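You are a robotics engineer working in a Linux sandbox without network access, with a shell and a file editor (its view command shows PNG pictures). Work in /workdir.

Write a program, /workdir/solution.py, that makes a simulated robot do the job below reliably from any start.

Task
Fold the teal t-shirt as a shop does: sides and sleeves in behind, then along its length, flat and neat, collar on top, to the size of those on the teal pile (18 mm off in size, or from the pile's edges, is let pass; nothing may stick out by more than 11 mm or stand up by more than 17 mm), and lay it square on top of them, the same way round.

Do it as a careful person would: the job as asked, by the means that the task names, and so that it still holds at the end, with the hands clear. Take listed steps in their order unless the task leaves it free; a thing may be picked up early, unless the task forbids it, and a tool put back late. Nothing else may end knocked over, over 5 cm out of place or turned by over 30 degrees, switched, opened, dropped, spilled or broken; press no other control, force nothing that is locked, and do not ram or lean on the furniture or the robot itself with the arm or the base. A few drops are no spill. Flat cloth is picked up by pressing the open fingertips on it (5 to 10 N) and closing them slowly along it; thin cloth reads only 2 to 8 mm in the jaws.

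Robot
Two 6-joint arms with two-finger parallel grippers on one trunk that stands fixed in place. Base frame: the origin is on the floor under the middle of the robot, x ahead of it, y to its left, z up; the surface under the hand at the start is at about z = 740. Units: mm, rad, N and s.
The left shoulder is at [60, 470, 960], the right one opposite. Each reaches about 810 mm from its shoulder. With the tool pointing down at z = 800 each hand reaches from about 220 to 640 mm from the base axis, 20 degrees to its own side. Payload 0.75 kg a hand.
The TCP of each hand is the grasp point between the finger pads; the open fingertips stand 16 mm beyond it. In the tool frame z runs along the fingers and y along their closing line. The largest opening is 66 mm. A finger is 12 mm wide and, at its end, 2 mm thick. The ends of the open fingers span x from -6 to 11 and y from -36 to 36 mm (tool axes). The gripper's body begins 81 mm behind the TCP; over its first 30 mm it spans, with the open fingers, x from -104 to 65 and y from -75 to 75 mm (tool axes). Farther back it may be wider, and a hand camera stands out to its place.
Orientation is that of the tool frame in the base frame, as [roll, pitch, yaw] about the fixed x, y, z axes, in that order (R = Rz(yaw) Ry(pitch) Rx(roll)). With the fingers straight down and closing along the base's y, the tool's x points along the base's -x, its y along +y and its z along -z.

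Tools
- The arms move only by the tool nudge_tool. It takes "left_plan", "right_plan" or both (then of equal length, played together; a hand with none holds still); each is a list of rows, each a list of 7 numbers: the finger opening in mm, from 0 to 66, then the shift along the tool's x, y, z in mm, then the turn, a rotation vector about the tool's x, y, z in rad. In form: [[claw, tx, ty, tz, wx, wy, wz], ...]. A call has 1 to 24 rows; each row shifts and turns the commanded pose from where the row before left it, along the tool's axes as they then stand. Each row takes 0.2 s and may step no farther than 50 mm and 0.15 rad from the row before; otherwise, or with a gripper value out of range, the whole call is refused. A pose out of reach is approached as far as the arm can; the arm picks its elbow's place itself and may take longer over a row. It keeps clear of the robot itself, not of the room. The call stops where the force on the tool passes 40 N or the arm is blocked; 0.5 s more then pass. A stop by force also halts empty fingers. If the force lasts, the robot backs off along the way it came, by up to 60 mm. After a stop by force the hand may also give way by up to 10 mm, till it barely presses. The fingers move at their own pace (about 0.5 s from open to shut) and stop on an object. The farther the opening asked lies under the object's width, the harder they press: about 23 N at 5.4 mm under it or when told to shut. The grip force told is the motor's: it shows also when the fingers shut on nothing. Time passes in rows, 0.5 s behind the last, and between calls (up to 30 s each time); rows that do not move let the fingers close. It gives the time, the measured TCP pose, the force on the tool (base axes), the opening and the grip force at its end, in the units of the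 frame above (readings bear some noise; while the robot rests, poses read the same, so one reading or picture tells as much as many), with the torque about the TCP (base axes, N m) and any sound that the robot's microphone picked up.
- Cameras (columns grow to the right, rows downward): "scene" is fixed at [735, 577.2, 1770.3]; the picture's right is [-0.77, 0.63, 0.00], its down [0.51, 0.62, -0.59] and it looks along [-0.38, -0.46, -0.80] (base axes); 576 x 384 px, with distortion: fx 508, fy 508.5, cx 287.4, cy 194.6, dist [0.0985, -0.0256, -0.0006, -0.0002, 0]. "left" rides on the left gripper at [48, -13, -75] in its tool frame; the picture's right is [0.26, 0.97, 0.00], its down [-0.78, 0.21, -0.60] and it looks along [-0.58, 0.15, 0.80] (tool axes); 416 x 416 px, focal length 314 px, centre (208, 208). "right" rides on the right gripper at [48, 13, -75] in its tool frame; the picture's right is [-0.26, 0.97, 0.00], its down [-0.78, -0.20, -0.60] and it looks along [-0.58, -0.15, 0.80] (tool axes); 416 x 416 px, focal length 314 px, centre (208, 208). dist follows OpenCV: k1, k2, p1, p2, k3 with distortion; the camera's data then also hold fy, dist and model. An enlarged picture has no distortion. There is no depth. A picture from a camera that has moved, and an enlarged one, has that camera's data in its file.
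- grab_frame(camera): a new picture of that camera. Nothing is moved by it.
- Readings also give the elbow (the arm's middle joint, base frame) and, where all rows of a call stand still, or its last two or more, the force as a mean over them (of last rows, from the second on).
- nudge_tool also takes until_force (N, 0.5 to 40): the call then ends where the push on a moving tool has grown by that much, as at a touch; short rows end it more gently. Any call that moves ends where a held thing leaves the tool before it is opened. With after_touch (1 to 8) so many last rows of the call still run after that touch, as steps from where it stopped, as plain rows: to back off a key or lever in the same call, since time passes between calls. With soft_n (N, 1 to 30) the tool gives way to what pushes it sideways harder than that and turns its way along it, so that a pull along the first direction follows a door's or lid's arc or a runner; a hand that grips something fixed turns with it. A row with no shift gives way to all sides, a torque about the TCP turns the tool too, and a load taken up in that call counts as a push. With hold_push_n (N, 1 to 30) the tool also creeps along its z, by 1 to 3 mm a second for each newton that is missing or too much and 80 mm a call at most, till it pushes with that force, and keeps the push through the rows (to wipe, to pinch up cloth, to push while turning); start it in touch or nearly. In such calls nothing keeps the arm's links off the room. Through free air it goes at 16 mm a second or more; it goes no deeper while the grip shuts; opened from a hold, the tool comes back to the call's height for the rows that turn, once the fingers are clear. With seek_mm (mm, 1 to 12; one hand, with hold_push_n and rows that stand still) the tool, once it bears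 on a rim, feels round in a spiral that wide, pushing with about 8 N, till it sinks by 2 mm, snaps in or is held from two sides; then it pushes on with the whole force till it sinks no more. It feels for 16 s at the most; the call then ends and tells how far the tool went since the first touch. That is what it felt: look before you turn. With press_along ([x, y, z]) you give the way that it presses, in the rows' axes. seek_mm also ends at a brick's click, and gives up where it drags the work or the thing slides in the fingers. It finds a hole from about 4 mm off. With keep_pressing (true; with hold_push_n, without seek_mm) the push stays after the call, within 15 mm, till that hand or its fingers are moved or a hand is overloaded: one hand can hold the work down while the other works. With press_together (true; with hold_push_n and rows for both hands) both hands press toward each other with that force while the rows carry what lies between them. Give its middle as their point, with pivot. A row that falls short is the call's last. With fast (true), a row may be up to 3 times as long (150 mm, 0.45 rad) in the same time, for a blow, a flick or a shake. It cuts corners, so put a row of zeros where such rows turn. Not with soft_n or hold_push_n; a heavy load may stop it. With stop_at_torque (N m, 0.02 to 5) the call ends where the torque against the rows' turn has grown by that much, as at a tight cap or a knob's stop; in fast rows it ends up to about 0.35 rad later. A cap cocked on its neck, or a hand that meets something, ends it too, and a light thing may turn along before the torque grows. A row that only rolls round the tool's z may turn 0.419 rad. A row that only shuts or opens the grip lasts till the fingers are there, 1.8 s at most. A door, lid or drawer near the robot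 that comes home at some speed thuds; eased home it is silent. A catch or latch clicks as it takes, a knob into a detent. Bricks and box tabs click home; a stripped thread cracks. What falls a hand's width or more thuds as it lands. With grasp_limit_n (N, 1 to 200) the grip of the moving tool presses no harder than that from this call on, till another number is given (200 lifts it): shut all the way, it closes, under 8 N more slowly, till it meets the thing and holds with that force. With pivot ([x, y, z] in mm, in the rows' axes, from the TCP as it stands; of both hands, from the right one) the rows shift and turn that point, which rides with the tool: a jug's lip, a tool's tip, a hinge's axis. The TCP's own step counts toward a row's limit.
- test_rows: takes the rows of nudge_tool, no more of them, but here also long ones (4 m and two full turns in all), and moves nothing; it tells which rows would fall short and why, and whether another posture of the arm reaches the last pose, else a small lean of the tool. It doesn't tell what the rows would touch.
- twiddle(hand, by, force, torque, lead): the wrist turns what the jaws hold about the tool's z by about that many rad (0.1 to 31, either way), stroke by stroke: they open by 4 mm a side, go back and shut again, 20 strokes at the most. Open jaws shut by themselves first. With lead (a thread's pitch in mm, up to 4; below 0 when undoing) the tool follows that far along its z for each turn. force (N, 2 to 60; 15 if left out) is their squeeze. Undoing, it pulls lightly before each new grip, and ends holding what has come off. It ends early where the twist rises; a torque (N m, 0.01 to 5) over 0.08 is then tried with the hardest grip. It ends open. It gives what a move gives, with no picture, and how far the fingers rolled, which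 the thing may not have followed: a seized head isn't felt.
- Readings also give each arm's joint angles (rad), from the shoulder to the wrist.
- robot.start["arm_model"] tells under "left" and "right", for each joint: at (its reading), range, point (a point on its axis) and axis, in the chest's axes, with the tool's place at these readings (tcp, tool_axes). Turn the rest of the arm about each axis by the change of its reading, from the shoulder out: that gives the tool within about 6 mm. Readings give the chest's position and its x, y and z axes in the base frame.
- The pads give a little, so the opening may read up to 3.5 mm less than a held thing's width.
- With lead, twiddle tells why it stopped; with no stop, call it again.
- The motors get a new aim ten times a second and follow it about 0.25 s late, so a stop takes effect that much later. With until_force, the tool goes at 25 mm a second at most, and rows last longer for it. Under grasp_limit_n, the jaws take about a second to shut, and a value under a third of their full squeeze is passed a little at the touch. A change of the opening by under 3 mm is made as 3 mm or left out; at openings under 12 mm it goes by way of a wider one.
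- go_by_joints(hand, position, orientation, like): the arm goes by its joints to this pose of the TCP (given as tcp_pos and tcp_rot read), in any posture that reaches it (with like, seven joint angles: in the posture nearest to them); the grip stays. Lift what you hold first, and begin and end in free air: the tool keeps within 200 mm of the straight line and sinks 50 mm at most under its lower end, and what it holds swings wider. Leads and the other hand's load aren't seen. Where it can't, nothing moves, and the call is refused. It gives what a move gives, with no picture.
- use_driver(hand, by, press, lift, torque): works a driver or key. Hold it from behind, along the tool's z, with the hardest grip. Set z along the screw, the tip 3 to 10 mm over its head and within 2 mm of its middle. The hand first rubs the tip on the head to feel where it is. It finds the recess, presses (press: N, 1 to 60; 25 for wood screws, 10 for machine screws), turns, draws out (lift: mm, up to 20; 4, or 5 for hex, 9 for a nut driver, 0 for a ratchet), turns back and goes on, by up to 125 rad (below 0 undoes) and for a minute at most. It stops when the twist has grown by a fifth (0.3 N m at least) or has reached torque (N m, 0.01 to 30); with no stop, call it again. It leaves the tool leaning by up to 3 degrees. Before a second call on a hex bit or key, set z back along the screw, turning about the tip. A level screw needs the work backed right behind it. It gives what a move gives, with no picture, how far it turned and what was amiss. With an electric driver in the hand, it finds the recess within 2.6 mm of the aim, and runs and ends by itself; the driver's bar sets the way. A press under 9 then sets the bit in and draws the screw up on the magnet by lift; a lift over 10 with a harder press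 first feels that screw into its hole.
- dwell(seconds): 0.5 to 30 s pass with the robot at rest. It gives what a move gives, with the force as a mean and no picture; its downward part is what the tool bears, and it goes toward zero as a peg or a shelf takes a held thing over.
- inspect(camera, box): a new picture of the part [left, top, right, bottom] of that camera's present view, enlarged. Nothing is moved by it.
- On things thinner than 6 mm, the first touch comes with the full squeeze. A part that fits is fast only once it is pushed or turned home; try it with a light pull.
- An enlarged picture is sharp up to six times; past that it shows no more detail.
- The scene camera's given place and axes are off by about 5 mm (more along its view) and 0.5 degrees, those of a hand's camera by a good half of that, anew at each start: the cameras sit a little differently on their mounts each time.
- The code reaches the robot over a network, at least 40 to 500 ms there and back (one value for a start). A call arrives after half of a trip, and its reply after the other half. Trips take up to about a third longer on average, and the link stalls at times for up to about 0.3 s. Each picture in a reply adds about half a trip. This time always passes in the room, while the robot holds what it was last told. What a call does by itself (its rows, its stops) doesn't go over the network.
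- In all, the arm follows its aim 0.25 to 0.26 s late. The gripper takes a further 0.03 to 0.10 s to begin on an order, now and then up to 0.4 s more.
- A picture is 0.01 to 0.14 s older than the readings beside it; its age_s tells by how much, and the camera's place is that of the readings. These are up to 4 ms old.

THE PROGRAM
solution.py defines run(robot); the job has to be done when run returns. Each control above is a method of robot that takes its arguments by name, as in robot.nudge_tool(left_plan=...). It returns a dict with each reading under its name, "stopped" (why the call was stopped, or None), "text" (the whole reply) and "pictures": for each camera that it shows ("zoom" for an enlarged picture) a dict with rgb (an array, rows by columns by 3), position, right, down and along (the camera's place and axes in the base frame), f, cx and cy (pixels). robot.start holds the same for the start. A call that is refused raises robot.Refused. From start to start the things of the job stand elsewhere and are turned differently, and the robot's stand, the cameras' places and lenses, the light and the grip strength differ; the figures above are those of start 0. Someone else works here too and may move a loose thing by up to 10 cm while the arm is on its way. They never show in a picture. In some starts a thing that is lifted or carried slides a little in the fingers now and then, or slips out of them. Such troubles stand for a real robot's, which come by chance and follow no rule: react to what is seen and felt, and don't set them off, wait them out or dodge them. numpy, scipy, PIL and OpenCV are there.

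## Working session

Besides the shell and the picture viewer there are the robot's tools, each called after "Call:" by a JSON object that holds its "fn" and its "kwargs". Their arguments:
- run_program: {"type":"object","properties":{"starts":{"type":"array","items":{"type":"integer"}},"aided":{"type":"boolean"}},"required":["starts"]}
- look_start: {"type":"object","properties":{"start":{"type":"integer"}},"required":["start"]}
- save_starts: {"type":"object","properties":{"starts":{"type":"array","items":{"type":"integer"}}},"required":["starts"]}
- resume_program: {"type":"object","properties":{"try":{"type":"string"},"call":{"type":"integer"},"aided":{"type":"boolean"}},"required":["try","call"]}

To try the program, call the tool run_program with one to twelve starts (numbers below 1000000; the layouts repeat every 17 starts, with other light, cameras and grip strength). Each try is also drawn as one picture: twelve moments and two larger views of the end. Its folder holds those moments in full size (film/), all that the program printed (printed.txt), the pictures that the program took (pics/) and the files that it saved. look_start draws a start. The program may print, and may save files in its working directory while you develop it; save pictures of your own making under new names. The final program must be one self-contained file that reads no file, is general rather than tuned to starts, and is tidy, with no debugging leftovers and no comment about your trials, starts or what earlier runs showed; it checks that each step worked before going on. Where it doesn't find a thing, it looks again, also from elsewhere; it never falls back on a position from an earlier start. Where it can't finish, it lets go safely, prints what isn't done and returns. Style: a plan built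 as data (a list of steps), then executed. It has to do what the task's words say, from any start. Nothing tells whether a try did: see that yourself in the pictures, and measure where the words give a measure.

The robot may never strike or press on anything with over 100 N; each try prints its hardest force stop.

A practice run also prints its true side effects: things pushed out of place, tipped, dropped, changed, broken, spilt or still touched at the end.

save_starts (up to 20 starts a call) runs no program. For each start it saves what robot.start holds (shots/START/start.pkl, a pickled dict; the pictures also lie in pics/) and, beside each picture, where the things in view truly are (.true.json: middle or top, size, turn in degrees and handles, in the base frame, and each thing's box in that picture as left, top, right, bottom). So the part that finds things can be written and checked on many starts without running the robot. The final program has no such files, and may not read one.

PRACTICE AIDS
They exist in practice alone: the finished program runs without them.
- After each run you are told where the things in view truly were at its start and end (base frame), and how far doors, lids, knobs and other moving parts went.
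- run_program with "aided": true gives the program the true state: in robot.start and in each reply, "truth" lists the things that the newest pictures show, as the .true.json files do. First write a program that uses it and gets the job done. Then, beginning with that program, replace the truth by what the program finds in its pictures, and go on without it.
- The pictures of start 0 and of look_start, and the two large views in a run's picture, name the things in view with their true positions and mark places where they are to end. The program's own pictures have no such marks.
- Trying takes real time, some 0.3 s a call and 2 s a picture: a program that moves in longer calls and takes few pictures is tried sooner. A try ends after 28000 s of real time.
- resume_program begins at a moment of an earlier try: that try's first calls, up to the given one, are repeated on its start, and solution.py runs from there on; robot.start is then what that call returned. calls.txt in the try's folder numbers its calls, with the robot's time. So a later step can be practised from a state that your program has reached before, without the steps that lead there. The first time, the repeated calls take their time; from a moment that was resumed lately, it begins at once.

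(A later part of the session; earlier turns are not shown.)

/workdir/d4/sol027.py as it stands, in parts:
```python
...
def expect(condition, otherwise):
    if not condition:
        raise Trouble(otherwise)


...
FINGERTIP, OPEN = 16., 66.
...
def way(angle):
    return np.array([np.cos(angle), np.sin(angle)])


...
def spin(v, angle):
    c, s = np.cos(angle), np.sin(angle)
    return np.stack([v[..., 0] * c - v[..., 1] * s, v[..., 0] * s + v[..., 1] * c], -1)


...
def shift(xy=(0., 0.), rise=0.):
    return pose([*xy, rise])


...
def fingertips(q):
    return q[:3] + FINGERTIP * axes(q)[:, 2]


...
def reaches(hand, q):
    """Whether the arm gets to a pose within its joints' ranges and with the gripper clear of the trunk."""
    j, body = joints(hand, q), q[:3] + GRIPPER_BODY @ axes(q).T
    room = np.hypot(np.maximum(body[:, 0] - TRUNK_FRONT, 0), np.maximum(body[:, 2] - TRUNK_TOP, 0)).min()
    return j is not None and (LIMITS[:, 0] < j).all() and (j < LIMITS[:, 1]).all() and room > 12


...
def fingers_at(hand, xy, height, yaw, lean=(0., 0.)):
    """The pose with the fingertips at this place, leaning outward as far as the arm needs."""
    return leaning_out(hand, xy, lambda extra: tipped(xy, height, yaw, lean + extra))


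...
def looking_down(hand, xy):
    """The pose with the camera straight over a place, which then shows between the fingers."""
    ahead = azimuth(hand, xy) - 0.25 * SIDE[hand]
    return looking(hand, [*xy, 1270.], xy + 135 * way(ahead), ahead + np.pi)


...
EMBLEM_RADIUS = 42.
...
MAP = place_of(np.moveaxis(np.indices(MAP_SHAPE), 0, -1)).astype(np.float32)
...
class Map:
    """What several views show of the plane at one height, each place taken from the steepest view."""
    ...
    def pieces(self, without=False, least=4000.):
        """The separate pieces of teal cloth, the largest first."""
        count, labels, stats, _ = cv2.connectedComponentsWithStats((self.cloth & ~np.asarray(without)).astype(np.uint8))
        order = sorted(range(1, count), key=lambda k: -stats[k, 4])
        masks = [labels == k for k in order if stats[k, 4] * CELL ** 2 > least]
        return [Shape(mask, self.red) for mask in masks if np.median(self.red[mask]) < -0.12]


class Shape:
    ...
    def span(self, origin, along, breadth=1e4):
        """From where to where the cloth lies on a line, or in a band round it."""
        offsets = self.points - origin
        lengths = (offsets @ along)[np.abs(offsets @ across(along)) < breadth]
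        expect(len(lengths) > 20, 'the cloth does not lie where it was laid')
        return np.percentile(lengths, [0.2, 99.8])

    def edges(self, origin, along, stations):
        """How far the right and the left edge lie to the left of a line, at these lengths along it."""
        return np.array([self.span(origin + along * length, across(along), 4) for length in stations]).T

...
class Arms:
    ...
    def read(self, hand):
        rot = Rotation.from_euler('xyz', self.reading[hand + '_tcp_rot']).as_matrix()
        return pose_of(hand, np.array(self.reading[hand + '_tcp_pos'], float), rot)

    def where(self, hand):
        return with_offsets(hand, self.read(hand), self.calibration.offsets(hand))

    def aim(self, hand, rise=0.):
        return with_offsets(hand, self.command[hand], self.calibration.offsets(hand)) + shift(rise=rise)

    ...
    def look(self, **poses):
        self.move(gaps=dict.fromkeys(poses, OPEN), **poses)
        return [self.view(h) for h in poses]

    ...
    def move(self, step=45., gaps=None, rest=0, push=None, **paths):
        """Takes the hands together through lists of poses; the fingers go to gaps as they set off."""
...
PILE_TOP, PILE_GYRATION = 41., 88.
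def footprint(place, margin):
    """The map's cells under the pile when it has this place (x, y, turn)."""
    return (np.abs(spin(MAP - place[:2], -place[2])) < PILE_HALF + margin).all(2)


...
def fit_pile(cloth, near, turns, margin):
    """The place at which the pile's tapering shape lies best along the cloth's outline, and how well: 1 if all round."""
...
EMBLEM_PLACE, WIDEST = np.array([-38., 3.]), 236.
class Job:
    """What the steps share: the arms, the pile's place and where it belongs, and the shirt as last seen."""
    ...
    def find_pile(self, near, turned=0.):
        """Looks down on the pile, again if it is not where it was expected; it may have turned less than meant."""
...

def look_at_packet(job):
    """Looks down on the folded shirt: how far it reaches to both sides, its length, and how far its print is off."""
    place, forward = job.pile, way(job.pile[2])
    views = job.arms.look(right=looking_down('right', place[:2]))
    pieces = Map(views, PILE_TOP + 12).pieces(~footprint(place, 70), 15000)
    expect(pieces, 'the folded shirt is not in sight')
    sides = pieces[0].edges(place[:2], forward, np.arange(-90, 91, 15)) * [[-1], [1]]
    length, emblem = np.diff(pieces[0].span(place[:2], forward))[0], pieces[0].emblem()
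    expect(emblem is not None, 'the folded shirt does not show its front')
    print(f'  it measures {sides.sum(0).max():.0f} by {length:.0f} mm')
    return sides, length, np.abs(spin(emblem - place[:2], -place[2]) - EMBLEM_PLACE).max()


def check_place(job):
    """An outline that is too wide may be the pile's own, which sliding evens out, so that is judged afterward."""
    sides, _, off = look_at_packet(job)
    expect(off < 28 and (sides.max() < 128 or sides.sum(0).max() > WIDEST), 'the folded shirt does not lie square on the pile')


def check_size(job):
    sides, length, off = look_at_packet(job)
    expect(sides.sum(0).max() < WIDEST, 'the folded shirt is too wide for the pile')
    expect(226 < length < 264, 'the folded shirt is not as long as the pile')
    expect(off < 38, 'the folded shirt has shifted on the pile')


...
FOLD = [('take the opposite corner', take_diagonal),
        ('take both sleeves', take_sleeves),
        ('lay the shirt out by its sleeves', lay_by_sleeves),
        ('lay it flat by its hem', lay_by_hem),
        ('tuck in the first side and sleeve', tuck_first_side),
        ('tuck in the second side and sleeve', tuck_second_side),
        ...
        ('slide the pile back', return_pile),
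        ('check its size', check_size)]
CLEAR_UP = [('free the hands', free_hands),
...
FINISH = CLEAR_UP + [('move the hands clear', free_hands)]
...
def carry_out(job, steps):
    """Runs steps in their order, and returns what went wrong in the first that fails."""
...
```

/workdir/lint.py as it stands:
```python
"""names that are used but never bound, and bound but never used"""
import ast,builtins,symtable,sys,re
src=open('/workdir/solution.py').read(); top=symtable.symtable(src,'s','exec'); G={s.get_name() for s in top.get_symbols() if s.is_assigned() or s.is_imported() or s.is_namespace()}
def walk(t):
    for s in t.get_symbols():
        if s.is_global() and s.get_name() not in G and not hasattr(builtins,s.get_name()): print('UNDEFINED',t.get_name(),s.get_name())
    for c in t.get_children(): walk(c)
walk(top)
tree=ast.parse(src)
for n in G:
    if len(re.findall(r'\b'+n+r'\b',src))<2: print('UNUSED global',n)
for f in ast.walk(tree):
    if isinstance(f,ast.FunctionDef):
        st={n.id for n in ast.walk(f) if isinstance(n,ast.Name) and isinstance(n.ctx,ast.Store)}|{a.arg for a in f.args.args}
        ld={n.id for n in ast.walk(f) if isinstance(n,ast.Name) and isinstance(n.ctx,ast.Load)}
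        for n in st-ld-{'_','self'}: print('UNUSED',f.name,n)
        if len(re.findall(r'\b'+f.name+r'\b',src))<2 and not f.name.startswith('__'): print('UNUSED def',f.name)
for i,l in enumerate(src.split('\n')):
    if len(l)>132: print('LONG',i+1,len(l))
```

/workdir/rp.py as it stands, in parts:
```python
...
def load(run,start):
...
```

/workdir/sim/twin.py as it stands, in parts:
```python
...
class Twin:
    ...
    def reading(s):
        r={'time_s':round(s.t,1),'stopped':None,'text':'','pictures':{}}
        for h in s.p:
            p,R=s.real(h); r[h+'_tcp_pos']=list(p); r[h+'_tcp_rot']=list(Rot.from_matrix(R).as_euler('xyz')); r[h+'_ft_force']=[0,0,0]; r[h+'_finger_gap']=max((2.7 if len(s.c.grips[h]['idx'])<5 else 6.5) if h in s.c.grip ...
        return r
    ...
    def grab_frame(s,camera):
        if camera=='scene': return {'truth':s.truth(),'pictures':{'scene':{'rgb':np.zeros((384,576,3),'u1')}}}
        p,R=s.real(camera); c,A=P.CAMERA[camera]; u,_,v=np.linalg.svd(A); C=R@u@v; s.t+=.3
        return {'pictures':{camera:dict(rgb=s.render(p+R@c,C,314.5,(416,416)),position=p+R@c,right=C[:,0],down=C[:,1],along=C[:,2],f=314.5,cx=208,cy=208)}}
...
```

Call:
{"fn": "resume_program", "kwargs": {"try": "027_start104", "call": 144, "aided": true}}

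```text
start 104: the program ran to its end; ended at 331 s after 4 calls; force stops 0; side effects: none; picture: runs/028_start104/film.png
truly, at the start (base frame, mm): teal t-shirt middle [354.0, 35.0, 766.0], its own corners (two of the hem, then the upper outer ends) [[295.0, 24.0, 746.0], [331.0, 65.0, 742.0], [357.0, 0.0, 741.0], [383.0, 178.0, 747.0]], the middle of its top edge [401.0, 64.0, 742.0], 20% lying open; blue card box right back ear middle [432.0, 361.0, 741.0], turned to 0.0 degrees (shut 90.0, open 0.0); blue card box right side middle [333.0, 361.0, 741.0], turned to 0.0 degrees (shut 90.0, open 0.0); blue card box right lid wing middle [529.0, 371.0, 741.0], turned to 0.0 degrees (shut 90.0, open 0.0); blue card box back wall middle [433.0, 480.0, 741.0], turned to -0.0 degrees (shut 90.0, open 0.0); blue card box middle [333.0, 480.0, 741.0], turned -90.0 degrees; blue card box lid middle [527.0, 480.0, 741.0], turned to 0.0 degrees (shut 90.0, open 0.0); blue card box lid flap middle [616.0, 480.0, 741.0], turned to 0.0 degrees (shut 90.0, open 0.0); blue card box front wall middle [234.0, 480.0, 741.0], turned to -0.0 degrees (shut 90.0, open 0.0); blue card box left back ear middle [432.0, 599.0, 741.0], turned to 0.0 degrees (shut 90.0, open 0.0); blue card box wall top middle [208.0, 480.0, 741.0], turned to -0.0 degrees (shut 90.0, open 0.0); blue card box left lid wing middle [529.0, 589.0, 741.0], turned to 0.0 degrees (shut 90.0, open 0.0); blue card box left side middle [333.0, 599.0, 741.0], turned to 0.0 degrees (shut 90.0, open 0.0); blue card box inner wall middle [183.0, 480.0, 741.0], turned to 0.0 degrees (shut 90.0, open 0.0); box leaflet middle [747.0, 480.0, 873.0], turned -90.0 degrees
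truly, at the end (base frame, mm): teal t-shirt middle [454.0, -458.0, 794.0], its own corners (two of the hem, then the upper outer ends) [[534.0, -373.0, 783.0], [560.0, -474.0, 789.0], [517.0, -419.0, 782.0], [507.0, -454.0, 797.0]], the middle of its top edge [576.0, -426.0, 783.0], 28% lying open; folded teal t-shirt middle [457.0, -453.0, 771.0], turned -69.0 degrees; folded teal t-shirt middle [468.0, -446.0, 750.0], turned -69.0 degrees; blue card box right side middle [333.0, 361.0, 741.0], turned to -0.0 degrees (shut 90.0, open 0.0); blue card box right back ear middle [432.0, 361.0, 741.0], turned to 0.0 degrees (shut 90.0, open 0.0); blue card box right front ear middle [231.0, 361.0, 741.0], turned to 0.0 degrees (shut 90.0, open 0.0); blue card box middle [333.0, 480.0, 741.0], turned -90.0 degrees; blue card box back wall middle [432.0, 480.0, 741.0], turned to -0.0 degrees (shut 90.0, open 0.0); blue card box right lid wing middle [529.0, 371.0, 741.0], turned to 0.0 degrees (shut 90.0, open 0.0); blue card box front wall middle [234.0, 480.0, 741.0], turned to -0.0 degrees (shut 90.0, open 0.0); blue card box wall top middle [208.0, 480.0, 741.0], turned to 0.0 degrees (shut 90.0, open 0.0); blue card box lid middle [526.0, 480.0, 741.0], turned to 0.0 degrees (shut 90.0, open 0.0); blue card box inner wall middle [183.0, 480.0, 741.0], turned to 0.0 degrees (shut 90.0, open 0.0); blue card box left side middle [333.0, 599.0, 741.0], turned to -0.0 degrees (shut 90.0, open 0.0); blue card box left back ear middle [432.0, 599.0, 742.0], turned to 0.0 degrees (shut 90.0, open 0.0); blue card box lid flap middle [616.0, 480.0, 741.0], turned to 0.0 degrees (shut 90.0, open 0.0)
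truly, parts that move: blue card box right back ear turns from 90 (shut) to 0 (open) degrees: 0 at the start, 0 to 0 on the way, 0 at the end; blue card box right side turns from 90 (shut) to 0 (open) degrees: 0 at the start, 0 to 0 on the way, -0 at the end; blue card box right lid wing turns from 90 (shut) to 0 (open) degrees: 0 at the start, 0 to 0 on the way, 0 at the end; blue card box back wall turns from 90 (shut) to 0 (open) degrees: -0 at the start, -0 to -0 on the way, -0 at the end; blue card box lid turns from 90 (shut) to 0 (open) degrees: 0 at the start, 0 to 0 on the way, 0 at the end; blue card box lid flap turns from 90 (shut) to 0 (open) degrees: 0 at the start, 0 to 0 on the way, 0 at the end; blue card box front wall turns from 90 (shut) to 0 (open) degrees: -0 at the start, -0 to -0 on the way, -0 at the end; blue card box left back ear turns from 90 (shut) to 0 (open) degrees: 0 at the start, 0 to 0 on the way, 0 at the end
-0.0, 'shut_open': [90.0, 0.0]}
{'name': 'blue card box right back ear', 'centre': [432.0, 361.0, 741.0], 'moves': 'turns', 'axis': [0.0, -1.0, 0.0], 'pivot': [406.0, 361.0, 741.0], 'now': 0.0, 'shut_open': [90.0, 0.0]}
{'name': 'blue card box', 'centre': [333.0, 480.0, 741.0], 'size': [193.0, 153.0, 3.0], 'yaw': -90.0, 'tilt': 0, 'foot_top_z': [740.0, 743.0]}
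{'name': 'blue card box back wall', 'centre': [432.0, 480.0, 741.0], 'moves': 'turns', 'axis': [0.0, -1.0, 0.0], 'pivot': [410.0, 480.0, 741.0], 'now': -0.0, 'shut_open': [90.0, 0.0]}
{'name': 'blue card box right lid wing', 'centre': [529.0, 371.0, 741.0], 'moves': 'turns', 'axis': [-1.0, 0.0, 0.0], 'pivot': [527.0, 388.0, 741.0], 'now': 0.0, 'shut_open': [90.0, 0.0]}
{'name': 'blue card box front wall', 'centre': [234.0, 480.0, 741.0], 'moves': 'turns', 'axis': [0.0, 1.0, 0.0], 'pivot': [257.0, 480.0, 741.0], 'now': -0.0, 'shut_open': [90.0, 0.0]}
{'name': 'blue card box wall top', 'centre': [208.0, 480.0, 741.0], 'moves': 'turns', 'axis': [0.0, 1.0, 0.0], 'pivot': [212.0, 480.0, 741.0], 'now': 0.0, 'shut_open': [90.0, 0.0]}
{'name': 'blue card box lid', 'centre': [526.0, 480.0, 741.0], 'moves': 'turns', 'axis': [0.0, -1.0, 0.0], 'pivot': [455.0, 480.0, 741.0], 'now': 0.0, 'shut_open': [90.0, 0.0]}
{'name': 'blue card box inner wall', 'centre': [183.0, 480.0, 741.0], 'moves': 'turns', 'axis': [0.0, 1.0, 0.0], 'pivot': [205.0, 480.0, 741.0], 'now': 0.0, 'shut_open': [90.0, 0.0]}
{'name': 'folded teal t-shirt', 'centre': [457.0, -453.0, 771.0], 'size': [215.0, 244.0, 21.0], 'yaw': -69.0, 'tilt': 0, 'foot_top_z': [761.0, 781.0]}
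{'name': 'blue card box left side', 'centre': [333.0, 599.0, 741.0], 'moves': 'turns', 'axis': [1.0, 0.0, 0.0], 'pivot': [333.0, 577.0, 741.0], 'now': -0.0, 'shut_open': [90.0, 0.0]}
{'name': 'blue card box left back ear', 'centre': [432.0, 599.0, 742.0], 'moves': 'turns', 'axis': [0.0, -1.0, 0.0], 'pivot': [406.0, 600.0, 741.0], 'now': 0.0, 'shut_open': [90.0, 0.0]}
{'name': 'folded teal t-shirt', 'centre': [468.0, -446.0, 750.0], 'size': [215.0, 244.0, 21.0], 'yaw': -69.0, 'tilt': 0, 'foot_top_z': [738.0, 762.0]}
{'name': 'blue card box lid flap', 'centre': [616.0, 480.0, 741.0], 'moves': 'turns', 'axis': [0.0, -1.0, 0.0], 'pivot': [598.0, 480.0, 741.0], 'now': 0.0, 'shut_open': [90.0, 0.0]}
{'name': 'blue card box left lid wing', 'centre': [529.0, 589.0, 741.0], 'moves': 'turns', 'axis': [1.0, 0.0, 0.0], 'pivot': [527.0, 572.0, 741.0], 'now': 0.0, 'shut_open': [90.0, 0.0]}
```

```bash
cd /workdir && cp d4/sol027.py solution.py && kill $(cat /tmp/restore.pid) 2>/dev/null; md5sum solution.py; grep -a "'teal t-shirt'" runs/028_start104/printed.txt; ls runs/028_start104/pics | tail -8; python3 - <<'EOF'
import cv2,glob,numpy as np
f=sorted(glob.glob('/workdir/runs/028_start104/pics/*right.png'))[-3:]; print(f)
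cv2.imwrite('/tmp/a.png',np.hstack([cv2.imread(x) for x in f]))
EOF
```

```text
4861fb4370b7ac4194894a6e9f481e78  solution.py
{'name': 'teal t-shirt', 'centre': [454.0, -458.0, 794.0], 'corners': [[327.0, -411.0, 810.0], [367.0, -559.0, 807.0], [589.0, -538.0, 780.0], [537.0, -331.0, 788.0]], 'top_z': 820.0, 'own_corners': [[534.0, -373.0, 783.0], [560.0, -474.0, 789.0], [517.0, -419.0, 782.0], [507.0, -454.0, 797.0]], 'lies_open': 0.28, 'neck': [576.0, -426.0, 783.0]}
175_right.json
175_right.png
176_right.json
176_right.png
180_right.json
180_right.png
['/workdir/runs/028_start104/pics/175_right.png', '/workdir/runs/028_start104/pics/176_right.png', '/workdir/runs/028_start104/pics/180_right.png']
```

View /tmp/a.png

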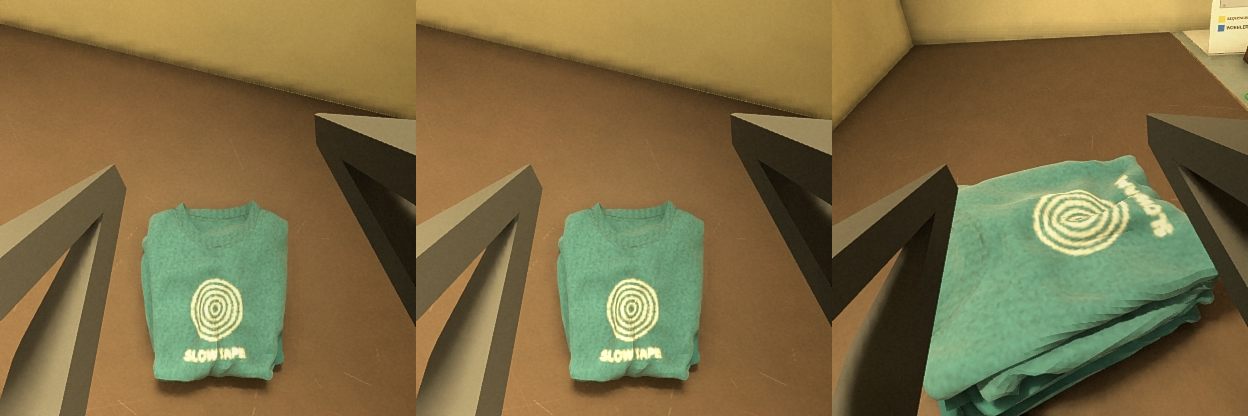

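```bash
cd /workdir && grep -n "def emblem" -A16 solution.py; grep -n "^class Piece" -A12 solution.py;  grep -n "^class Map" -A32 solution.py; grep -n "def move" -A42 solution.py; grep -n "def find_pile" -A16 solution.py; grep -n "EMBLEM_PLACE *[=,]" solution.py; cat m4.sh; grep -ln "def check_size" d4/*.py; python3 -c "
import numpy as np; print(np.load('runs/027_start104/cal.npy').round(3).tolist())"
```

```text
449:    def emblem(self):
450-        """The middle of the round print on the chest, or None if it does not show."""
451-        stamp = disc(EMBLEM_RADIUS).astype(np.float32)
452-        share = cv2.filter2D(self.ink.astype(np.float32), -1, stamp / stamp.sum())
453-        return MAP[share > share.max() - 0.04].mean(0).astype(float) if share.max() > 0.55 else None
454-
455-
456-# ---------------------------------------------------------------- moving
457-
458-CLOSING = (1, 1, 1, 0.7, 0.35, 0)
459-PLAY = np.array([9, 9, 9, 0.04, 0.04, 0.04])
460-
461-
462-def twist(a, b):
463-    return 20 * Rotation.from_matrix(axes(a).T @ axes(a + (b - a) / 20)).magnitude()
464-
465-
380:class Map:
381-    """What several views show of the plane at one height, each place taken from the steepest view."""
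382-
383-    def __init__(self, views, height=0.):
384-        self.red, self.blue, self.light, weights = (np.zeros(MAP_SHAPE, np.float32) for _ in range(4))
385-        for view in views:
386-            *layers, seen = view.from_above(height)
387-            off = np.linalg.norm(MAP - view.eye[:2].astype(np.float32), axis=2)
388-            weight = seen / (off + 0.35 * (view.eye[2] - TABLE))
389-            better = weight > weights
390-            for ours, new in zip((self.red, self.blue, self.light, weights), (*layers, weight)):
391-                ours[better] = new[better]
392-        teal = grown(shrunk((weights > 0) & is_teal(self.red, self.blue) & (self.light < 5.45), 4), 4)
393-        self.cloth = ndimage.binary_fill_holes(shrunk(grown(teal, 6), 6))
394-
395-    def rims(self):
396-        """A band along the edges of flat card, which a pinch would catch with the cloth."""
397-        card, table = is_card(self.red, self.blue, self.light), is_table(self.red, self.blue)
398-        return grown(shrunk(card, 6), 24) & grown(shrunk(table, 4), 22)
399-
400-    def pieces(self, without=False, least=4000.):
401-        """The separate pieces of teal cloth, the largest first."""
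402-        count, labels, stats, _ = cv2.connectedComponentsWithStats((self.cloth & ~np.asarray(without)).astype(np.uint8))
403-        order = sorted(range(1, count), key=lambda k: -stats[k, 4])
404-        masks = [labels == k for k in order if stats[k, 4] * CELL ** 2 > least]
405-        return [Shape(mask, self.red) for mask in masks if np.median(self.red[mask]) < -0.12]
406-
407-
408-class Shape:
409-    """A piece of cloth as the map shows it."""
410-
411-    def __init__(self, mask, red):
412-        self.mask, self.points = mask, MAP[mask].astype(float)
563:    def move(self, step=45., gaps=None, rest=0, push=None, **paths):
564-        """Takes the hands together through lists of poses; the fingers go to gaps as they set off."""
565-        gaps = {h: (gaps or {}).get(h, self.gap[h]) for h in paths}
566-        paths = {h: [self.aim(h)] + list(np.atleast_2d(p)) for h, p in paths.items()}
567-        tracks = {h: [] for h in paths}
568-        for leg in range(len(next(iter(paths.values()))) - 1):
569-            ends = {h: (p[leg], p[leg + 1]) for h, p in paths.items()}
570-            count = rows_needed(ends, step, 0.125)
571-            for hand, (a, b) in ends.items():
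572-                tracks[hand] += [(self.command_for(hand, a + (b - a) * k / count), gaps[hand]) for k in range(1, count + 1)]
573-        self.play({h: track + track[-1:] * rest for h, track in tracks.items()}, push)
574-
575-    def carry(self, step=45., rest=0, **paths):
576-        """A move in which the hands that are shut must keep their cloth."""
577-        self.move(step, rest=rest, **paths)
578-        expect(all(self.holds(h) for h in HANDS if self.gap[h] == 0), 'the cloth slipped out of a hand')
579-
580-    def lags(self, **goals):
581-        """What the soft joints leave between the hands and their goals."""
582-        return {h: pose(np.clip((self.aim(h) - self.where(h))[:3], -30, 30)) for h in goals}
583-
584-    def settle(self, **goals):
585-        self.move(**{h: goals[h] + lag for h, lag in self.lags(**goals).items()})
586-
587-    def pinch(self, width, push, **poses):
588-        """Presses the open fingertips on the cloth under the poses and closes them along it."""
589-        poses = {h: q - shift(3.5 * way(azimuth(h, q)) + 5.5 * q[3:5]) for h, q in poses.items()}
590-        self.move(gaps=dict.fromkeys(poses, width), **{h: [q + shift(rise=75), q + shift(rise=18)] for h, q in poses.items()})
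591-        if max(np.linalg.norm((q - self.where(h))[:3]) for h, q in poses.items()) > 42:
592-            self.settle(**{h: q + shift(rise=18) for h, q in poses.items()})
593-        goals = {h: self.command[h] + pose(np.clip((q - self.where(h))[:3] + 3 * UP, [-20, -20, -38], 20))
594-                 for h, q in poses.items()}
595-        try:
596-            self.play({h: [(goal, width * share) for share in CLOSING] for h, goal in goals.items()}, push)
597-            shut = all(self.reading[h + '_finger_gap'] < 22 for h in poses)
598-        except Trouble:
599-            shut = False
600-        if not shut:
601-            self.play({h: [(self.command[h] - shift(rise=8), 0.)] * 3 for h in poses})
602-        for hand in poses:
603-            self.command[hand][2] = self.read(hand)[2] - 10
604-
605-    def grasp(self, width, poses, deeper, push=7., least=2.3):
818:    def find_pile(self, near, turned=0.):
819-        """Looks down on the pile, again if it is not where it was expected; it may have turned less than meant."""
820-        for _ in range(3):
821-            views = self.arms.look(right=looking_down('right', near[:2]))
822-            pieces = Map(views, PILE_TOP + (11 if self.on_pile else -5)).pieces(least=15000)
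823-            expect(pieces, 'the pile is not in sight')
824-            turns = near[2] + np.arange(min(-turned, 0) - 0.3, max(-turned, 0) + 0.3, 0.025)
825-            self.pile, fit = fit_pile(np.any([piece.mask for piece in pieces], 0), near, turns, 7 * self.on_pile)
826-            if np.linalg.norm((self.pile - near)[:2]) < 45:
827-                break
828-            near, turned = self.pile, 0.
829-        expect(fit > 0.3, 'the pile is not in sight')
830-
831-    def slide_pile(self, goal, weights, fence):
832-        for count in range(6):
833-            off = off_goal(self.pile, goal, weights)[0]
834-            if off < 15 + 2 * count:
774:EMBLEM_PLACE, WIDEST = np.array([-38., 3.]), 236.
#!/bin/bash
cd /workdir; ./mk.sh d4/a.py d4/b.py d4/c.py d4/d.py d4/e.py
d4/e.py
d4/sol027.py
[[0.903, 0.702, -0.639, -0.465, 0.322, -0.236, -0.193, 0.397, 0.007, 1.669, -0.66, -3.631], [0.225, 0.514, -0.695, 0.24, -1.076, 0.959, 0.749, -0.074, 0.205, 1.127, -0.681, -1.145]]
```

```bash
cd /workdir && sed -n 408,420p solution.py && cp d4/sol027.py solution.py && cat >> solution.py <<'EOF'


whole_job = run


def print_of(job):
    place = job.pile
    views = job.arms.look(right=looking_down('right', place[:2]))
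    packet = Map(views, PILE_TOP + 12).pieces(~footprint(place, 70), 15000)[0]
    emblem = packet.emblem()
    ink = spin(MAP[packet.ink] - emblem, -place[2])
    ink = ink[np.linalg.norm(ink, axis=1) < 50]
    sides = packet.edges(place[:2], way(place[2]), np.arange(-90, 91, 30))
    print('  print', np.ptp(ink[np.abs(ink[:, 0]) < 20, 1]).round(1), 'at', spin(emblem - place[:2], -place[2]).round(), sides.round().tolist(),
          packet.span(place[:2], way(place[2])).round())
    for t in job.arms.robot.grab_frame(camera='right').get('truth') or []:
        if 't-shirt' in t['name']:
            print('  ', t['centre'], t.get('top_z'), t.get('corners'))
    return emblem


def run(robot):
    if 'truth' not in robot.start:
        return whole_job(robot)
    job = Job(robot)
    arms = job.arms
    arms.calibration.values = np.array([[0.903, 0.702, -0.639, -0.465, 0.322, -0.236, -0.193, 0.397, 0.007, 1.669, -0.66, -3.631], [0.225, 0.514, -0.695, 0.24, -1.076, 0.959, 0.749, -0.074, 0.205, 1.127, -0.681, -1.145]])
    job.on_pile = True
    job.find_pile(np.array([457., -453., 0.37]))
    place = job.pile
    print(place)
    emblem = print_of(job)
    for along in (0, -55):
        down = fingers_at('right', emblem + along * way(place[2]), PILE_TOP + 5, place[2])
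        arms.move(gaps={'right': 22.}, right=[down + shift(rise=90), down + shift(rise=55)] if along == 0 else down + shift(rise=55))
        arms.move(30, right=down)
        print('  down', (fingertips(arms.where('right')) - fingertips(down)).round(), arms.reading['right_ft_force'])
        arms.move(gaps={'right': OPEN}, right=[down, down, down, down + shift(rise=66)])
    print_of(job)
EOF
python3 -c "import solution"; (setsid nohup sh -c 'while [ $(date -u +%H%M) -lt 0827 ]; do sleep 10; done; cp /workdir/d4/sol027.py /workdir/solution.py' >/dev/null 2>&1 & echo $! > /tmp/restore.pid)
```

```text
class Shape:
    """A piece of cloth as the map shows it."""

    def __init__(self, mask, red):
        self.mask, self.points = mask, MAP[mask].astype(float)
        self.ink = shrunk(mask, 6) & (red > np.median(red[mask]) + 0.11)
        self.middle, self.area = self.points.mean(0), mask.sum() * CELL ** 2
        contours = cv2.findContours(mask.astype(np.uint8), cv2.RETR_EXTERNAL, cv2.CHAIN_APPROX_NONE)[0]
        self.outline = place_of(max(contours, key=len)[:, 0, ::-1])

    def tip(self, toward):
        """Where the cloth reaches farthest that way, and the way that it points there."""
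        reach = self.outline @ unit(toward)
```

Call:
{"fn": "resume_program", "kwargs": {"try": "027_start104", "call": 144, "aided": true}}

```text
start 104: the program ran to its end; ended at 343 s after 16 calls; force stops 0; side effects: none; picture: runs/029_start104/film.png
truly, at the start (base frame, mm): teal t-shirt middle [354.0, 35.0, 766.0], its own corners (two of the hem, then the upper outer ends) [[295.0, 24.0, 746.0], [331.0, 65.0, 742.0], [357.0, 0.0, 741.0], [383.0, 178.0, 747.0]], the middle of its top edge [401.0, 64.0, 742.0], 20% lying open; blue card box right back ear middle [432.0, 361.0, 741.0], turned to 0.0 degrees (shut 90.0, open 0.0); blue card box right side middle [333.0, 361.0, 741.0], turned to 0.0 degrees (shut 90.0, open 0.0); blue card box right lid wing middle [529.0, 371.0, 741.0], turned to 0.0 degrees (shut 90.0, open 0.0); blue card box back wall middle [433.0, 480.0, 741.0], turned to -0.0 degrees (shut 90.0, open 0.0); blue card box middle [333.0, 480.0, 741.0], turned -90.0 degrees; blue card box lid middle [527.0, 480.0, 741.0], turned to 0.0 degrees (shut 90.0, open 0.0); blue card box lid flap middle [616.0, 480.0, 741.0], turned to 0.0 degrees (shut 90.0, open 0.0); blue card box front wall middle [234.0, 480.0, 741.0], turned to -0.0 degrees (shut 90.0, open 0.0); blue card box left back ear middle [432.0, 599.0, 741.0], turned to 0.0 degrees (shut 90.0, open 0.0); blue card box wall top middle [208.0, 480.0, 741.0], turned to -0.0 degrees (shut 90.0, open 0.0); blue card box left lid wing middle [529.0, 589.0, 741.0], turned to 0.0 degrees (shut 90.0, open 0.0); blue card box left side middle [333.0, 599.0, 741.0], turned to 0.0 degrees (shut 90.0, open 0.0); blue card box inner wall middle [183.0, 480.0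, 741.0], turned to 0.0 degrees (shut 90.0, open 0.0); box leaflet middle [747.0, 480.0, 873.0], turned -90.0 degrees
truly, at the end (base frame, mm): teal t-shirt middle [453.0, -456.0, 794.0], its own corners (two of the hem, then the upper outer ends) [[534.0, -374.0, 783.0], [559.0, -474.0, 789.0], [516.0, -419.0, 782.0], [506.0, -454.0, 797.0]], the middle of its top edge [576.0, -426.0, 783.0], 28% lying open; blue card box right side middle [333.0, 361.0, 741.0], turned to -0.0 degrees (shut 90.0, open 0.0); blue card box right back ear middle [432.0, 361.0, 741.0], turned to 0.0 degrees (shut 90.0, open 0.0); blue card box right front ear middle [231.0, 361.0, 741.0], turned to 0.0 degrees (shut 90.0, open 0.0); blue card box middle [333.0, 480.0, 741.0], turned -90.0 degrees; blue card box right lid wing middle [529.0, 371.0, 741.0], turned to 0.0 degrees (shut 90.0, open 0.0); blue card box front wall middle [234.0, 480.0, 741.0], turned to -0.0 degrees (shut 90.0, open 0.0); blue card box wall top middle [208.0, 480.0, 741.0], turned to 0.0 degrees (shut 90.0, open 0.0); blue card box lid middle [526.0, 480.0, 741.0], turned to 0.0 degrees (shut 90.0, open 0.0); blue card box inner wall middle [183.0, 480.0, 741.0], turned to 0.0 degrees (shut 90.0, open 0.0); folded teal t-shirt middle [457.0, -453.0, 771.0], turned -69.0 degrees; folded teal t-shirt middle [468.0, -446.0, 750.0], turned -69.0 degrees; blue card box lid flap middle [616.0, 480.0, 741.0], turned to 0.0 degrees (shut 90.0, open 0.0)
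truly, parts that move: blue card box right back ear turns from 90 (shut) to 0 (open) degrees: 0 at the start, 0 to 0 on the way, 0 at the end; blue card box right side turns from 90 (shut) to 0 (open) degrees: 0 at the start, 0 to 0 on the way, -0 at the end; blue card box right lid wing turns from 90 (shut) to 0 (open) degrees: 0 at the start, 0 to 0 on the way, 0 at the end; blue card box back wall turns from 90 (shut) to 0 (open) degrees: -0 at the start, -0 to -0 on the way, -0 at the end; blue card box lid turns from 90 (shut) to 0 (open) degrees: 0 at the start, 0 to 0 on the way, 0 at the end; blue card box lid flap turns from 90 (shut) to 0 (open) degrees: 0 at the start, 0 to 0 on the way, 0 at the end; blue card box front wall turns from 90 (shut) to 0 (open) degrees: -0 at the start, -0 to -0 on the way, -0 at the end; blue card box left back ear turns from 90 (shut) to 0 (open) degrees: 0 at the start, 0 to 0 on the way, 0 at the end
[ 4.67010101e+02 -4.51691437e+02  3.27406502e-01]
  print 77.3 at [-29.  -3.] [[-91.0, -94.0, -100.0, -104.0, -108.0, -111.0, -115.0], [86.0, 94.0, 100.0, 105.0, 107.0, 105.0, 98.0]] [-120.  124.]
   [454.0, -458.0, 794.0] 820.0 [[327.0, -411.0, 810.0], [367.0, -559.0, 807.0], [589.0, -538.0, 780.0], [537.0, -331.0, 788.0]]
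   [457.0, -453.0, 771.0] None None
   [468.0, -446.0, 750.0] None None
  down [11. -0.  8.] [0.3, 0.2, 2.6]
  down [11.  2.  6.] [0.6, 0.5, 2.5]
  print 86.7 at [-32.   2.] [[-91.0, -92.0, -100.0, -104.0, -108.0, -110.0, -114.0], [97.0, 99.0, 103.0, 108.0, 109.0, 107.0, 98.0]] [-123.  124.]
   [453.0, -456.0, 794.0] 817.0 [[324.0, -401.0, 808.0], [364.0, -561.0, 804.0], [588.0, -538.0, 781.0], [539.0, -332.0, 787.0]]
   [457.0, -453.0, 771.0] None None
   [468.0, -446.0, 750.0] None None
```

```bash
cd /workdir; python3 - <<'EOF'
import cv2,glob,numpy as np
f=sorted(glob.glob('/workdir/runs/029_start104/pics/*right.png'))[-3:]; print(f)
cv2.imwrite('/tmp/a.png',np.hstack([cv2.resize(cv2.imread(x)[180:410,100:330],None,fx=2.5,fy=2.5,interpolation=cv2.INTER_CUBIC) for x in (f[0],f[2])]))
EOF
cat > r10.py <<'EOF'
from rp import *
from multiprocessing import Pool
def one(s):
    V=load('027',s); out=[]
    p=P.Map(V[-1:],53).pieces(least=15000)[0]; c=p.middle
    place,fit=P.fit_pile(p.mask,np.array([*c,0.]),np.arange(-.7,.7,.025),7)
    em=p.emblem(); ink=P.spin(P.MAP[p.ink]-em,-place[2]); ink=ink[np.linalg.norm(ink,axis=1)<50]
    q=ink[np.abs(ink[:,0])<20,1]
    return f'{s} {place.round(2)} across {np.ptp(q):.1f} reach {[P.reaches("right",P.fingers_at("right",em+a*P.way(place[2]),P.PILE_TOP+5+r,place[2])) for a in (0,-55) for r in (0,90)]}'
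with Pool(2) as p: print('\n'.join(p.map(one,[117,108,103,111,112,113,118,104,106,107,134,114])))
EOF
python3 r10.py
```

```text
['/workdir/runs/029_start104/pics/181_right.png', '/workdir/runs/029_start104/pics/192_right.png', '/workdir/runs/029_start104/pics/193_right.png']
117 [ 534.24 -699.54   -0.42] across 87.1 reach [np.True_, np.True_, np.True_, np.True_]
108 [ 532.56 -633.6     0.37] across 88.4 reach [np.True_, np.True_, np.True_, np.True_]
103 [ 460.03 -512.89    0.5 ] across 78.9 reach [np.True_, np.True_, np.True_, np.True_]
111 [ 509.95 -528.61   -0.02] across 86.2 reach [np.True_, np.True_, np.True_, np.True_]
112 [ 483.5  -440.8     0.07] across 86.9 reach [np.True_, np.True_, np.True_, np.True_]
113 [ 450.99 -390.77   -0.38] across 88.8 reach [np.True_, np.True_, np.True_, np.True_]
118 [ 498.96 -497.82    0.49] across 89.5 reach [np.True_, np.True_, np.True_, np.True_]
104 [ 467.21 -451.72    0.33] across 76.6 reach [np.True_, np.True_, np.True_, np.True_]
106 [ 370.74 -664.89    0.36] across 89.9 reach [np.True_, np.True_, np.True_, np.True_]
107 [ 418.17 -674.63   -0.34] across 86.8 reach [np.True_, np.True_, np.True_, np.True_]
134 [ 516.12 -682.25   -0.46] across 81.5 reach [np.True_, np.True_, np.True_, np.True_]
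114 [ 542.37 -509.48    0.06] across 87.2 reach [np.True_, np.True_, np.True_, np.True_]
```

View /tmp/a.png

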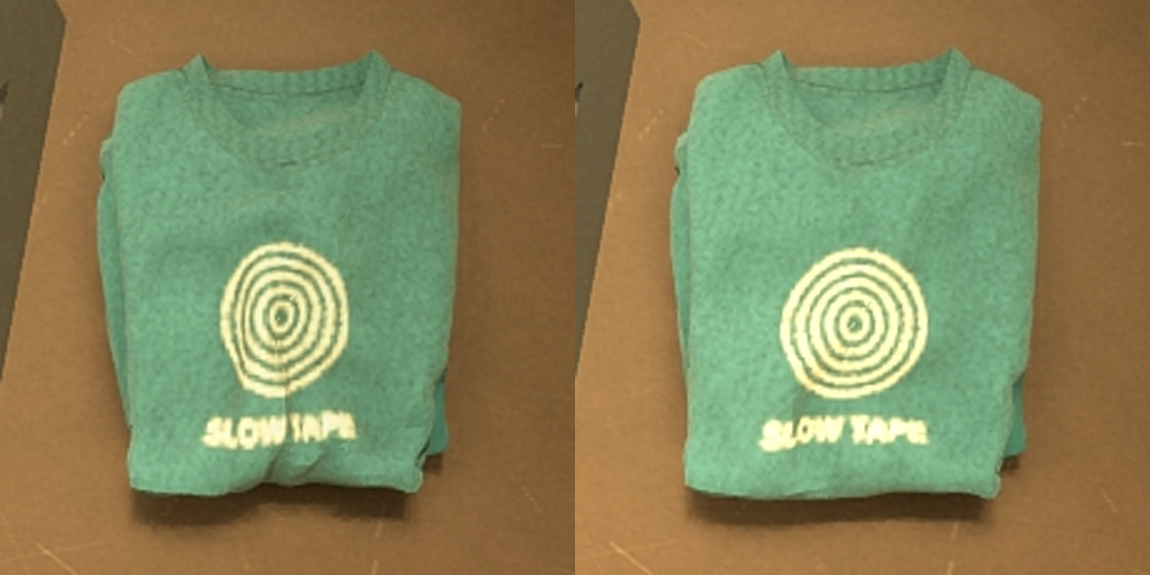

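```bash
cd /workdir && kill $(cat /tmp/restore.pid) 2>/dev/null; python3 - <<'EOF'
s=open('d4/sol027.py').read()
old=s[s.index('def look_at_packet(job):'):s.index('def check_place(job):')]
new='''def find_packet(job):
    """Looks down on the folded shirt: its shape, and the middle of its print."""
    views = job.arms.look(right=looking_down('right', job.pile[:2]))
    pieces = Map(views, PILE_TOP + 12).pieces(~footprint(job.pile, 70), 15000)
    expect(pieces, 'the folded shirt is not in sight')
    emblem = pieces[0].emblem()
    expect(emblem is not None, 'the folded shirt does not show its front')
    return pieces[0], emblem


def find_ridge(job):
    """The middle of the print if a ridge through it makes it look narrow, or else None."""
    packet, emblem = find_packet(job)
    ink = spin(MAP[packet.ink] - emblem, -job.pile[2])
    band = ink[(np.linalg.norm(ink, axis=1) < 50) & (np.abs(ink[:, 0]) < 20), 1]
    return emblem if np.ptp(band) < 2 * EMBLEM_RADIUS else None


def spread_ridge(job, ridge):
    """The right fingertips press on the ridge and open, which draws the cloth out to both sides."""
    arms, yaw = job.arms, job.pile[2]
    spots = [fingers_at('right', ridge + along * way(yaw), PILE_TOP + 5, yaw) for along in (0, -55)]
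    try:
        arms.move(gaps={'right': 22.}, right=spots[0] + shift(rise=90))
        for down in spots:
            arms.move(gaps={'right': 22.}, right=down + shift(rise=55))
            arms.move(30, right=down)
            arms.move(gaps={'right': OPEN}, right=[down] * 3 + [down + shift(rise=66)])
    except Trouble as trouble:
        print('while smoothing:', trouble)
        arms.move(gaps={'right': OPEN}, right=arms.aim('right', 80))


def smooth_out(job):
    ridge = find_ridge(job)
    for _ in range(2):
        if ridge is not None:
            spread_ridge(job, ridge)
            ridge = find_ridge(job)
    if ridge is not None:
        print('Not done: a ridge is left in the folded shirt')


def measure_packet(job):
    """How far the folded shirt reaches to both sides, its length, and how far its print is off."""
    place, forward = job.pile, way(job.pile[2])
    packet, emblem = find_packet(job)
    sides = packet.edges(place[:2], forward, np.arange(-90, 91, 15)) * [[-1], [1]]
    length = np.diff(packet.span(place[:2], forward))[0]
    print(f'  it measures {sides.sum(0).max():.0f} by {length:.0f} mm')
    return sides, length, np.abs(spin(emblem - place[:2], -place[2]) - EMBLEM_PLACE).max()


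'''
s=s.replace(old,new).replace('look_at_packet(job)','measure_packet(job)')
s=s.replace("        ('check its size', check_size)]","        ('smooth out any ridge', smooth_out),\n        ('check its size', check_size)]")
open('d4/final.py','w').write(s)
test=s+'''

whole_job = run


def run(robot):
    if 'truth' not in robot.start:
        return whole_job(robot)
    job = Job(robot)
    job.arms.calibration.values = np.array([[0.903, 0.702, -0.639, -0.465, 0.322, -0.236, -0.193, 0.397, 0.007, 1.669, -0.66, -3.631], [0.225, 0.514, -0.695, 0.24, -1.076, 0.959, 0.749, -0.074, 0.205, 1.127, -0.681, -1.145]])
    job.on_pile = True
    job.find_pile(np.array([457., -453., 0.37]))
    print('trouble', carry_out(job, FOLD[-2:]))
    for t in robot.grab_frame(camera='right').get('truth') or []:
        if 't-shirt' in t['name']:
            print('  ', t['centre'], t.get('top_z'), t.get('corners'))
    print('trouble', carry_out(job, FINISH))
'''
open('solution.py','w').write(test)
EOF
python3 -c "import solution" && cat > r11.py <<'EOF'
from rp import *
from multiprocessing import Pool
import types,io,contextlib
def one(s):
    V=load('027',s); p=P.Map(V[-1:],53).pieces(least=15000)[0]
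    place,_=P.fit_pile(p.mask,np.array([*p.middle,0.]),np.arange(-.7,.7,.025),7)
    job=types.SimpleNamespace(pile=place,arms=types.SimpleNamespace(look=lambda **k:V[-1:]))
    o=io.StringIO()
    with contextlib.redirect_stdout(o): r=P.find_ridge(job); P.check_place(job); P.check_size(job)
    return f'{s} ridge {r is not None} {o.getvalue().splitlines()[-1]}'
with Pool(2) as p: print('\n'.join(p.map(one,[117,108,103,111,112,113,118,104,106,107,134,114])))
EOF
python3 r11.py; (setsid nohup sh -c 'while [ $(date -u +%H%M) -lt 0827 ]; do sleep 10; done; cp /workdir/d4/sol027.py /workdir/solution.py' >/dev/null 2>&1 & echo $! > /tmp/restore.pid)
```

```text
117 ridge False   it measures 221 by 236 mm
108 ridge False   it measures 218 by 246 mm
103 ridge True   it measures 230 by 248 mm
111 ridge False   it measures 224 by 248 mm
112 ridge False   it measures 232 by 243 mm
113 ridge False   it measures 222 by 240 mm
118 ridge False   it measures 218 by 244 mm
104 ridge True   it measures 219 by 245 mm
106 ridge False   it measures 204 by 245 mm
107 ridge False   it measures 224 by 244 mm
134 ridge True   it measures 219 by 241 mm
114 ridge False   it measures 225 by 244 mm
```

Call:
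{"fn": "resume_program", "kwargs": {"try": "027_start104", "call": 144, "aided": true}}

```text
start 104: the program ran to its end; ended at 353 s after 21 calls; force stops 0; side effects: none; picture: runs/030_start104/film.png
truly, at the start (base frame, mm): teal t-shirt middle [354.0, 35.0, 766.0], its own corners (two of the hem, then the upper outer ends) [[295.0, 24.0, 746.0], [331.0, 65.0, 742.0], [357.0, 0.0, 741.0], [383.0, 178.0, 747.0]], the middle of its top edge [401.0, 64.0, 742.0], 20% lying open; blue card box right back ear middle [432.0, 361.0, 741.0], turned to 0.0 degrees (shut 90.0, open 0.0); blue card box right side middle [333.0, 361.0, 741.0], turned to 0.0 degrees (shut 90.0, open 0.0); blue card box right lid wing middle [529.0, 371.0, 741.0], turned to 0.0 degrees (shut 90.0, open 0.0); blue card box back wall middle [433.0, 480.0, 741.0], turned to -0.0 degrees (shut 90.0, open 0.0); blue card box middle [333.0, 480.0, 741.0], turned -90.0 degrees; blue card box lid middle [527.0, 480.0, 741.0], turned to 0.0 degrees (shut 90.0, open 0.0); blue card box lid flap middle [616.0, 480.0, 741.0], turned to 0.0 degrees (shut 90.0, open 0.0); blue card box front wall middle [234.0, 480.0, 741.0], turned to -0.0 degrees (shut 90.0, open 0.0); blue card box left back ear middle [432.0, 599.0, 741.0], turned to 0.0 degrees (shut 90.0, open 0.0); blue card box wall top middle [208.0, 480.0, 741.0], turned to -0.0 degrees (shut 90.0, open 0.0); blue card box left lid wing middle [529.0, 589.0, 741.0], turned to 0.0 degrees (shut 90.0, open 0.0); blue card box left side middle [333.0, 599.0, 741.0], turned to 0.0 degrees (shut 90.0, open 0.0); blue card box inner wall middle [183.0, 480.0, 741.0], turned to 0.0 degrees (shut 90.0, open 0.0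); box leaflet middle [747.0, 480.0, 873.0], turned -90.0 degrees
truly, at the end (base frame, mm): teal t-shirt middle [453.0, -456.0, 794.0], its own corners (two of the hem, then the upper outer ends) [[534.0, -374.0, 783.0], [559.0, -474.0, 789.0], [516.0, -419.0, 782.0], [506.0, -454.0, 797.0]], the middle of its top edge [576.0, -426.0, 783.0], 28% lying open; blue card box right side middle [333.0, 361.0, 741.0], turned to -0.0 degrees (shut 90.0, open 0.0); blue card box right back ear middle [432.0, 361.0, 741.0], turned to 0.0 degrees (shut 90.0, open 0.0); folded teal t-shirt middle [457.0, -453.0, 771.0], turned -69.0 degrees; blue card box right front ear middle [231.0, 361.0, 741.0], turned to 0.0 degrees (shut 90.0, open 0.0); folded teal t-shirt middle [468.0, -446.0, 750.0], turned -69.0 degrees; blue card box middle [333.0, 480.0, 741.0], turned -90.0 degrees; blue card box right lid wing middle [529.0, 371.0, 741.0], turned to 0.0 degrees (shut 90.0, open 0.0); blue card box front wall middle [234.0, 480.0, 741.0], turned to -0.0 degrees (shut 90.0, open 0.0); blue card box wall top middle [208.0, 480.0, 741.0], turned to 0.0 degrees (shut 90.0, open 0.0); blue card box lid middle [526.0, 480.0, 741.0], turned to 0.0 degrees (shut 90.0, open 0.0); blue card box inner wall middle [183.0, 480.0, 741.0], turned to 0.0 degrees (shut 90.0, open 0.0); blue card box lid flap middle [616.0, 480.0, 741.0], turned to 0.0 degrees (shut 90.0, open 0.0)
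truly, parts that move: blue card box right back ear turns from 90 (shut) to 0 (open) degrees: 0 at the start, 0 to 0 on the way, 0 at the end; blue card box right side turns from 90 (shut) to 0 (open) degrees: 0 at the start, 0 to 0 on the way, -0 at the end; blue card box right lid wing turns from 90 (shut) to 0 (open) degrees: 0 at the start, 0 to 0 on the way, 0 at the end; blue card box back wall turns from 90 (shut) to 0 (open) degrees: -0 at the start, -0 to -0 on the way, -0 at the end; blue card box lid turns from 90 (shut) to 0 (open) degrees: 0 at the start, 0 to 0 on the way, 0 at the end; blue card box lid flap turns from 90 (shut) to 0 (open) degrees: 0 at the start, 0 to 0 on the way, 0 at the end; blue card box front wall turns from 90 (shut) to 0 (open) degrees: -0 at the start, -0 to -0 on the way, -0 at the end; blue card box left back ear turns from 90 (shut) to 0 (open) degrees: 0 at the start, 0 to 0 on the way, 0 at the end
321 s: smooth out any ridge
343 s: check its size
  it measures 219 by 247 mm
trouble None
   [453.0, -456.0, 794.0] 816.0 [[324.0, -400.0, 808.0], [365.0, -560.0, 805.0], [588.0, -538.0, 781.0], [539.0, -331.0, 787.0]]
   [457.0, -453.0, 771.0] None None
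   [468.0, -446.0, 750.0] None None
344 s: free the hands
352 s: put down what is left in them
352 s: leave the pile in its place
352 s: move the hands clear
trouble None
```

```bash
cd /workdir && kill $(cat /tmp/restore.pid) 2>/dev/null; sleep 1; pgrep -af sol027 | grep -v pgrep; cp d4/final.py solution.py && python3 lint.py; python3 -c "import solution as P; print([n for n,_ in P.START+P.FOLD])"; grep -n -i -E "truth|DEV|open\(|pickle|look_at_packet" solution.py; diff d4/sol027.py solution.py | grep -c '^[<>]'; diff d4/sol027.py solution.py | grep -E '^[0-9]'; md5sum solution.py d4/final.py; python3 - <<'EOF'
import cv2,glob,numpy as np
f=sorted(glob.glob('/workdir/runs/030_start104/pics/*right.png'))[-5:]; print(f)
cv2.imwrite('/tmp/a.png',np.hstack([cv2.resize(cv2.imread(x)[180:410,100:330],None,fx=2,fy=2,interpolation=cv2.INTER_CUBIC) for x in (f[0],f[-2])]))
EOF
```

```text
UNUSED global run
UNUSED def run
['find the pile and the shirt', 'take the shirt by a corner', 'take the opposite corner', 'take both sleeves', 'lay the shirt out by its sleeves', 'lay it flat by its hem', 'tuck in the first side and sleeve', 'tuck in the second side and sleeve', 'slide the pile within reach', 'fold the shirt along its length onto the pile', 'pat the folded shirt flat', 'check that it lies square', 'slide the pile back', 'smooth out any ridge', 'check its size']
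59
1135,1139c1135,1138
1141,1142c1140
1143a1142,1183
1150c1190
1155c1195
1223a1264
f065d1332ee5efb58ee89654266e32f9  solution.py
f065d1332ee5efb58ee89654266e32f9  d4/final.py
['/workdir/runs/030_start104/pics/178_right.png', '/workdir/runs/030_start104/pics/180_right.png', '/workdir/runs/030_start104/pics/192_right.png', '/workdir/runs/030_start104/pics/194_right.png', '/workdir/runs/030_start104/pics/195_right.png']
```

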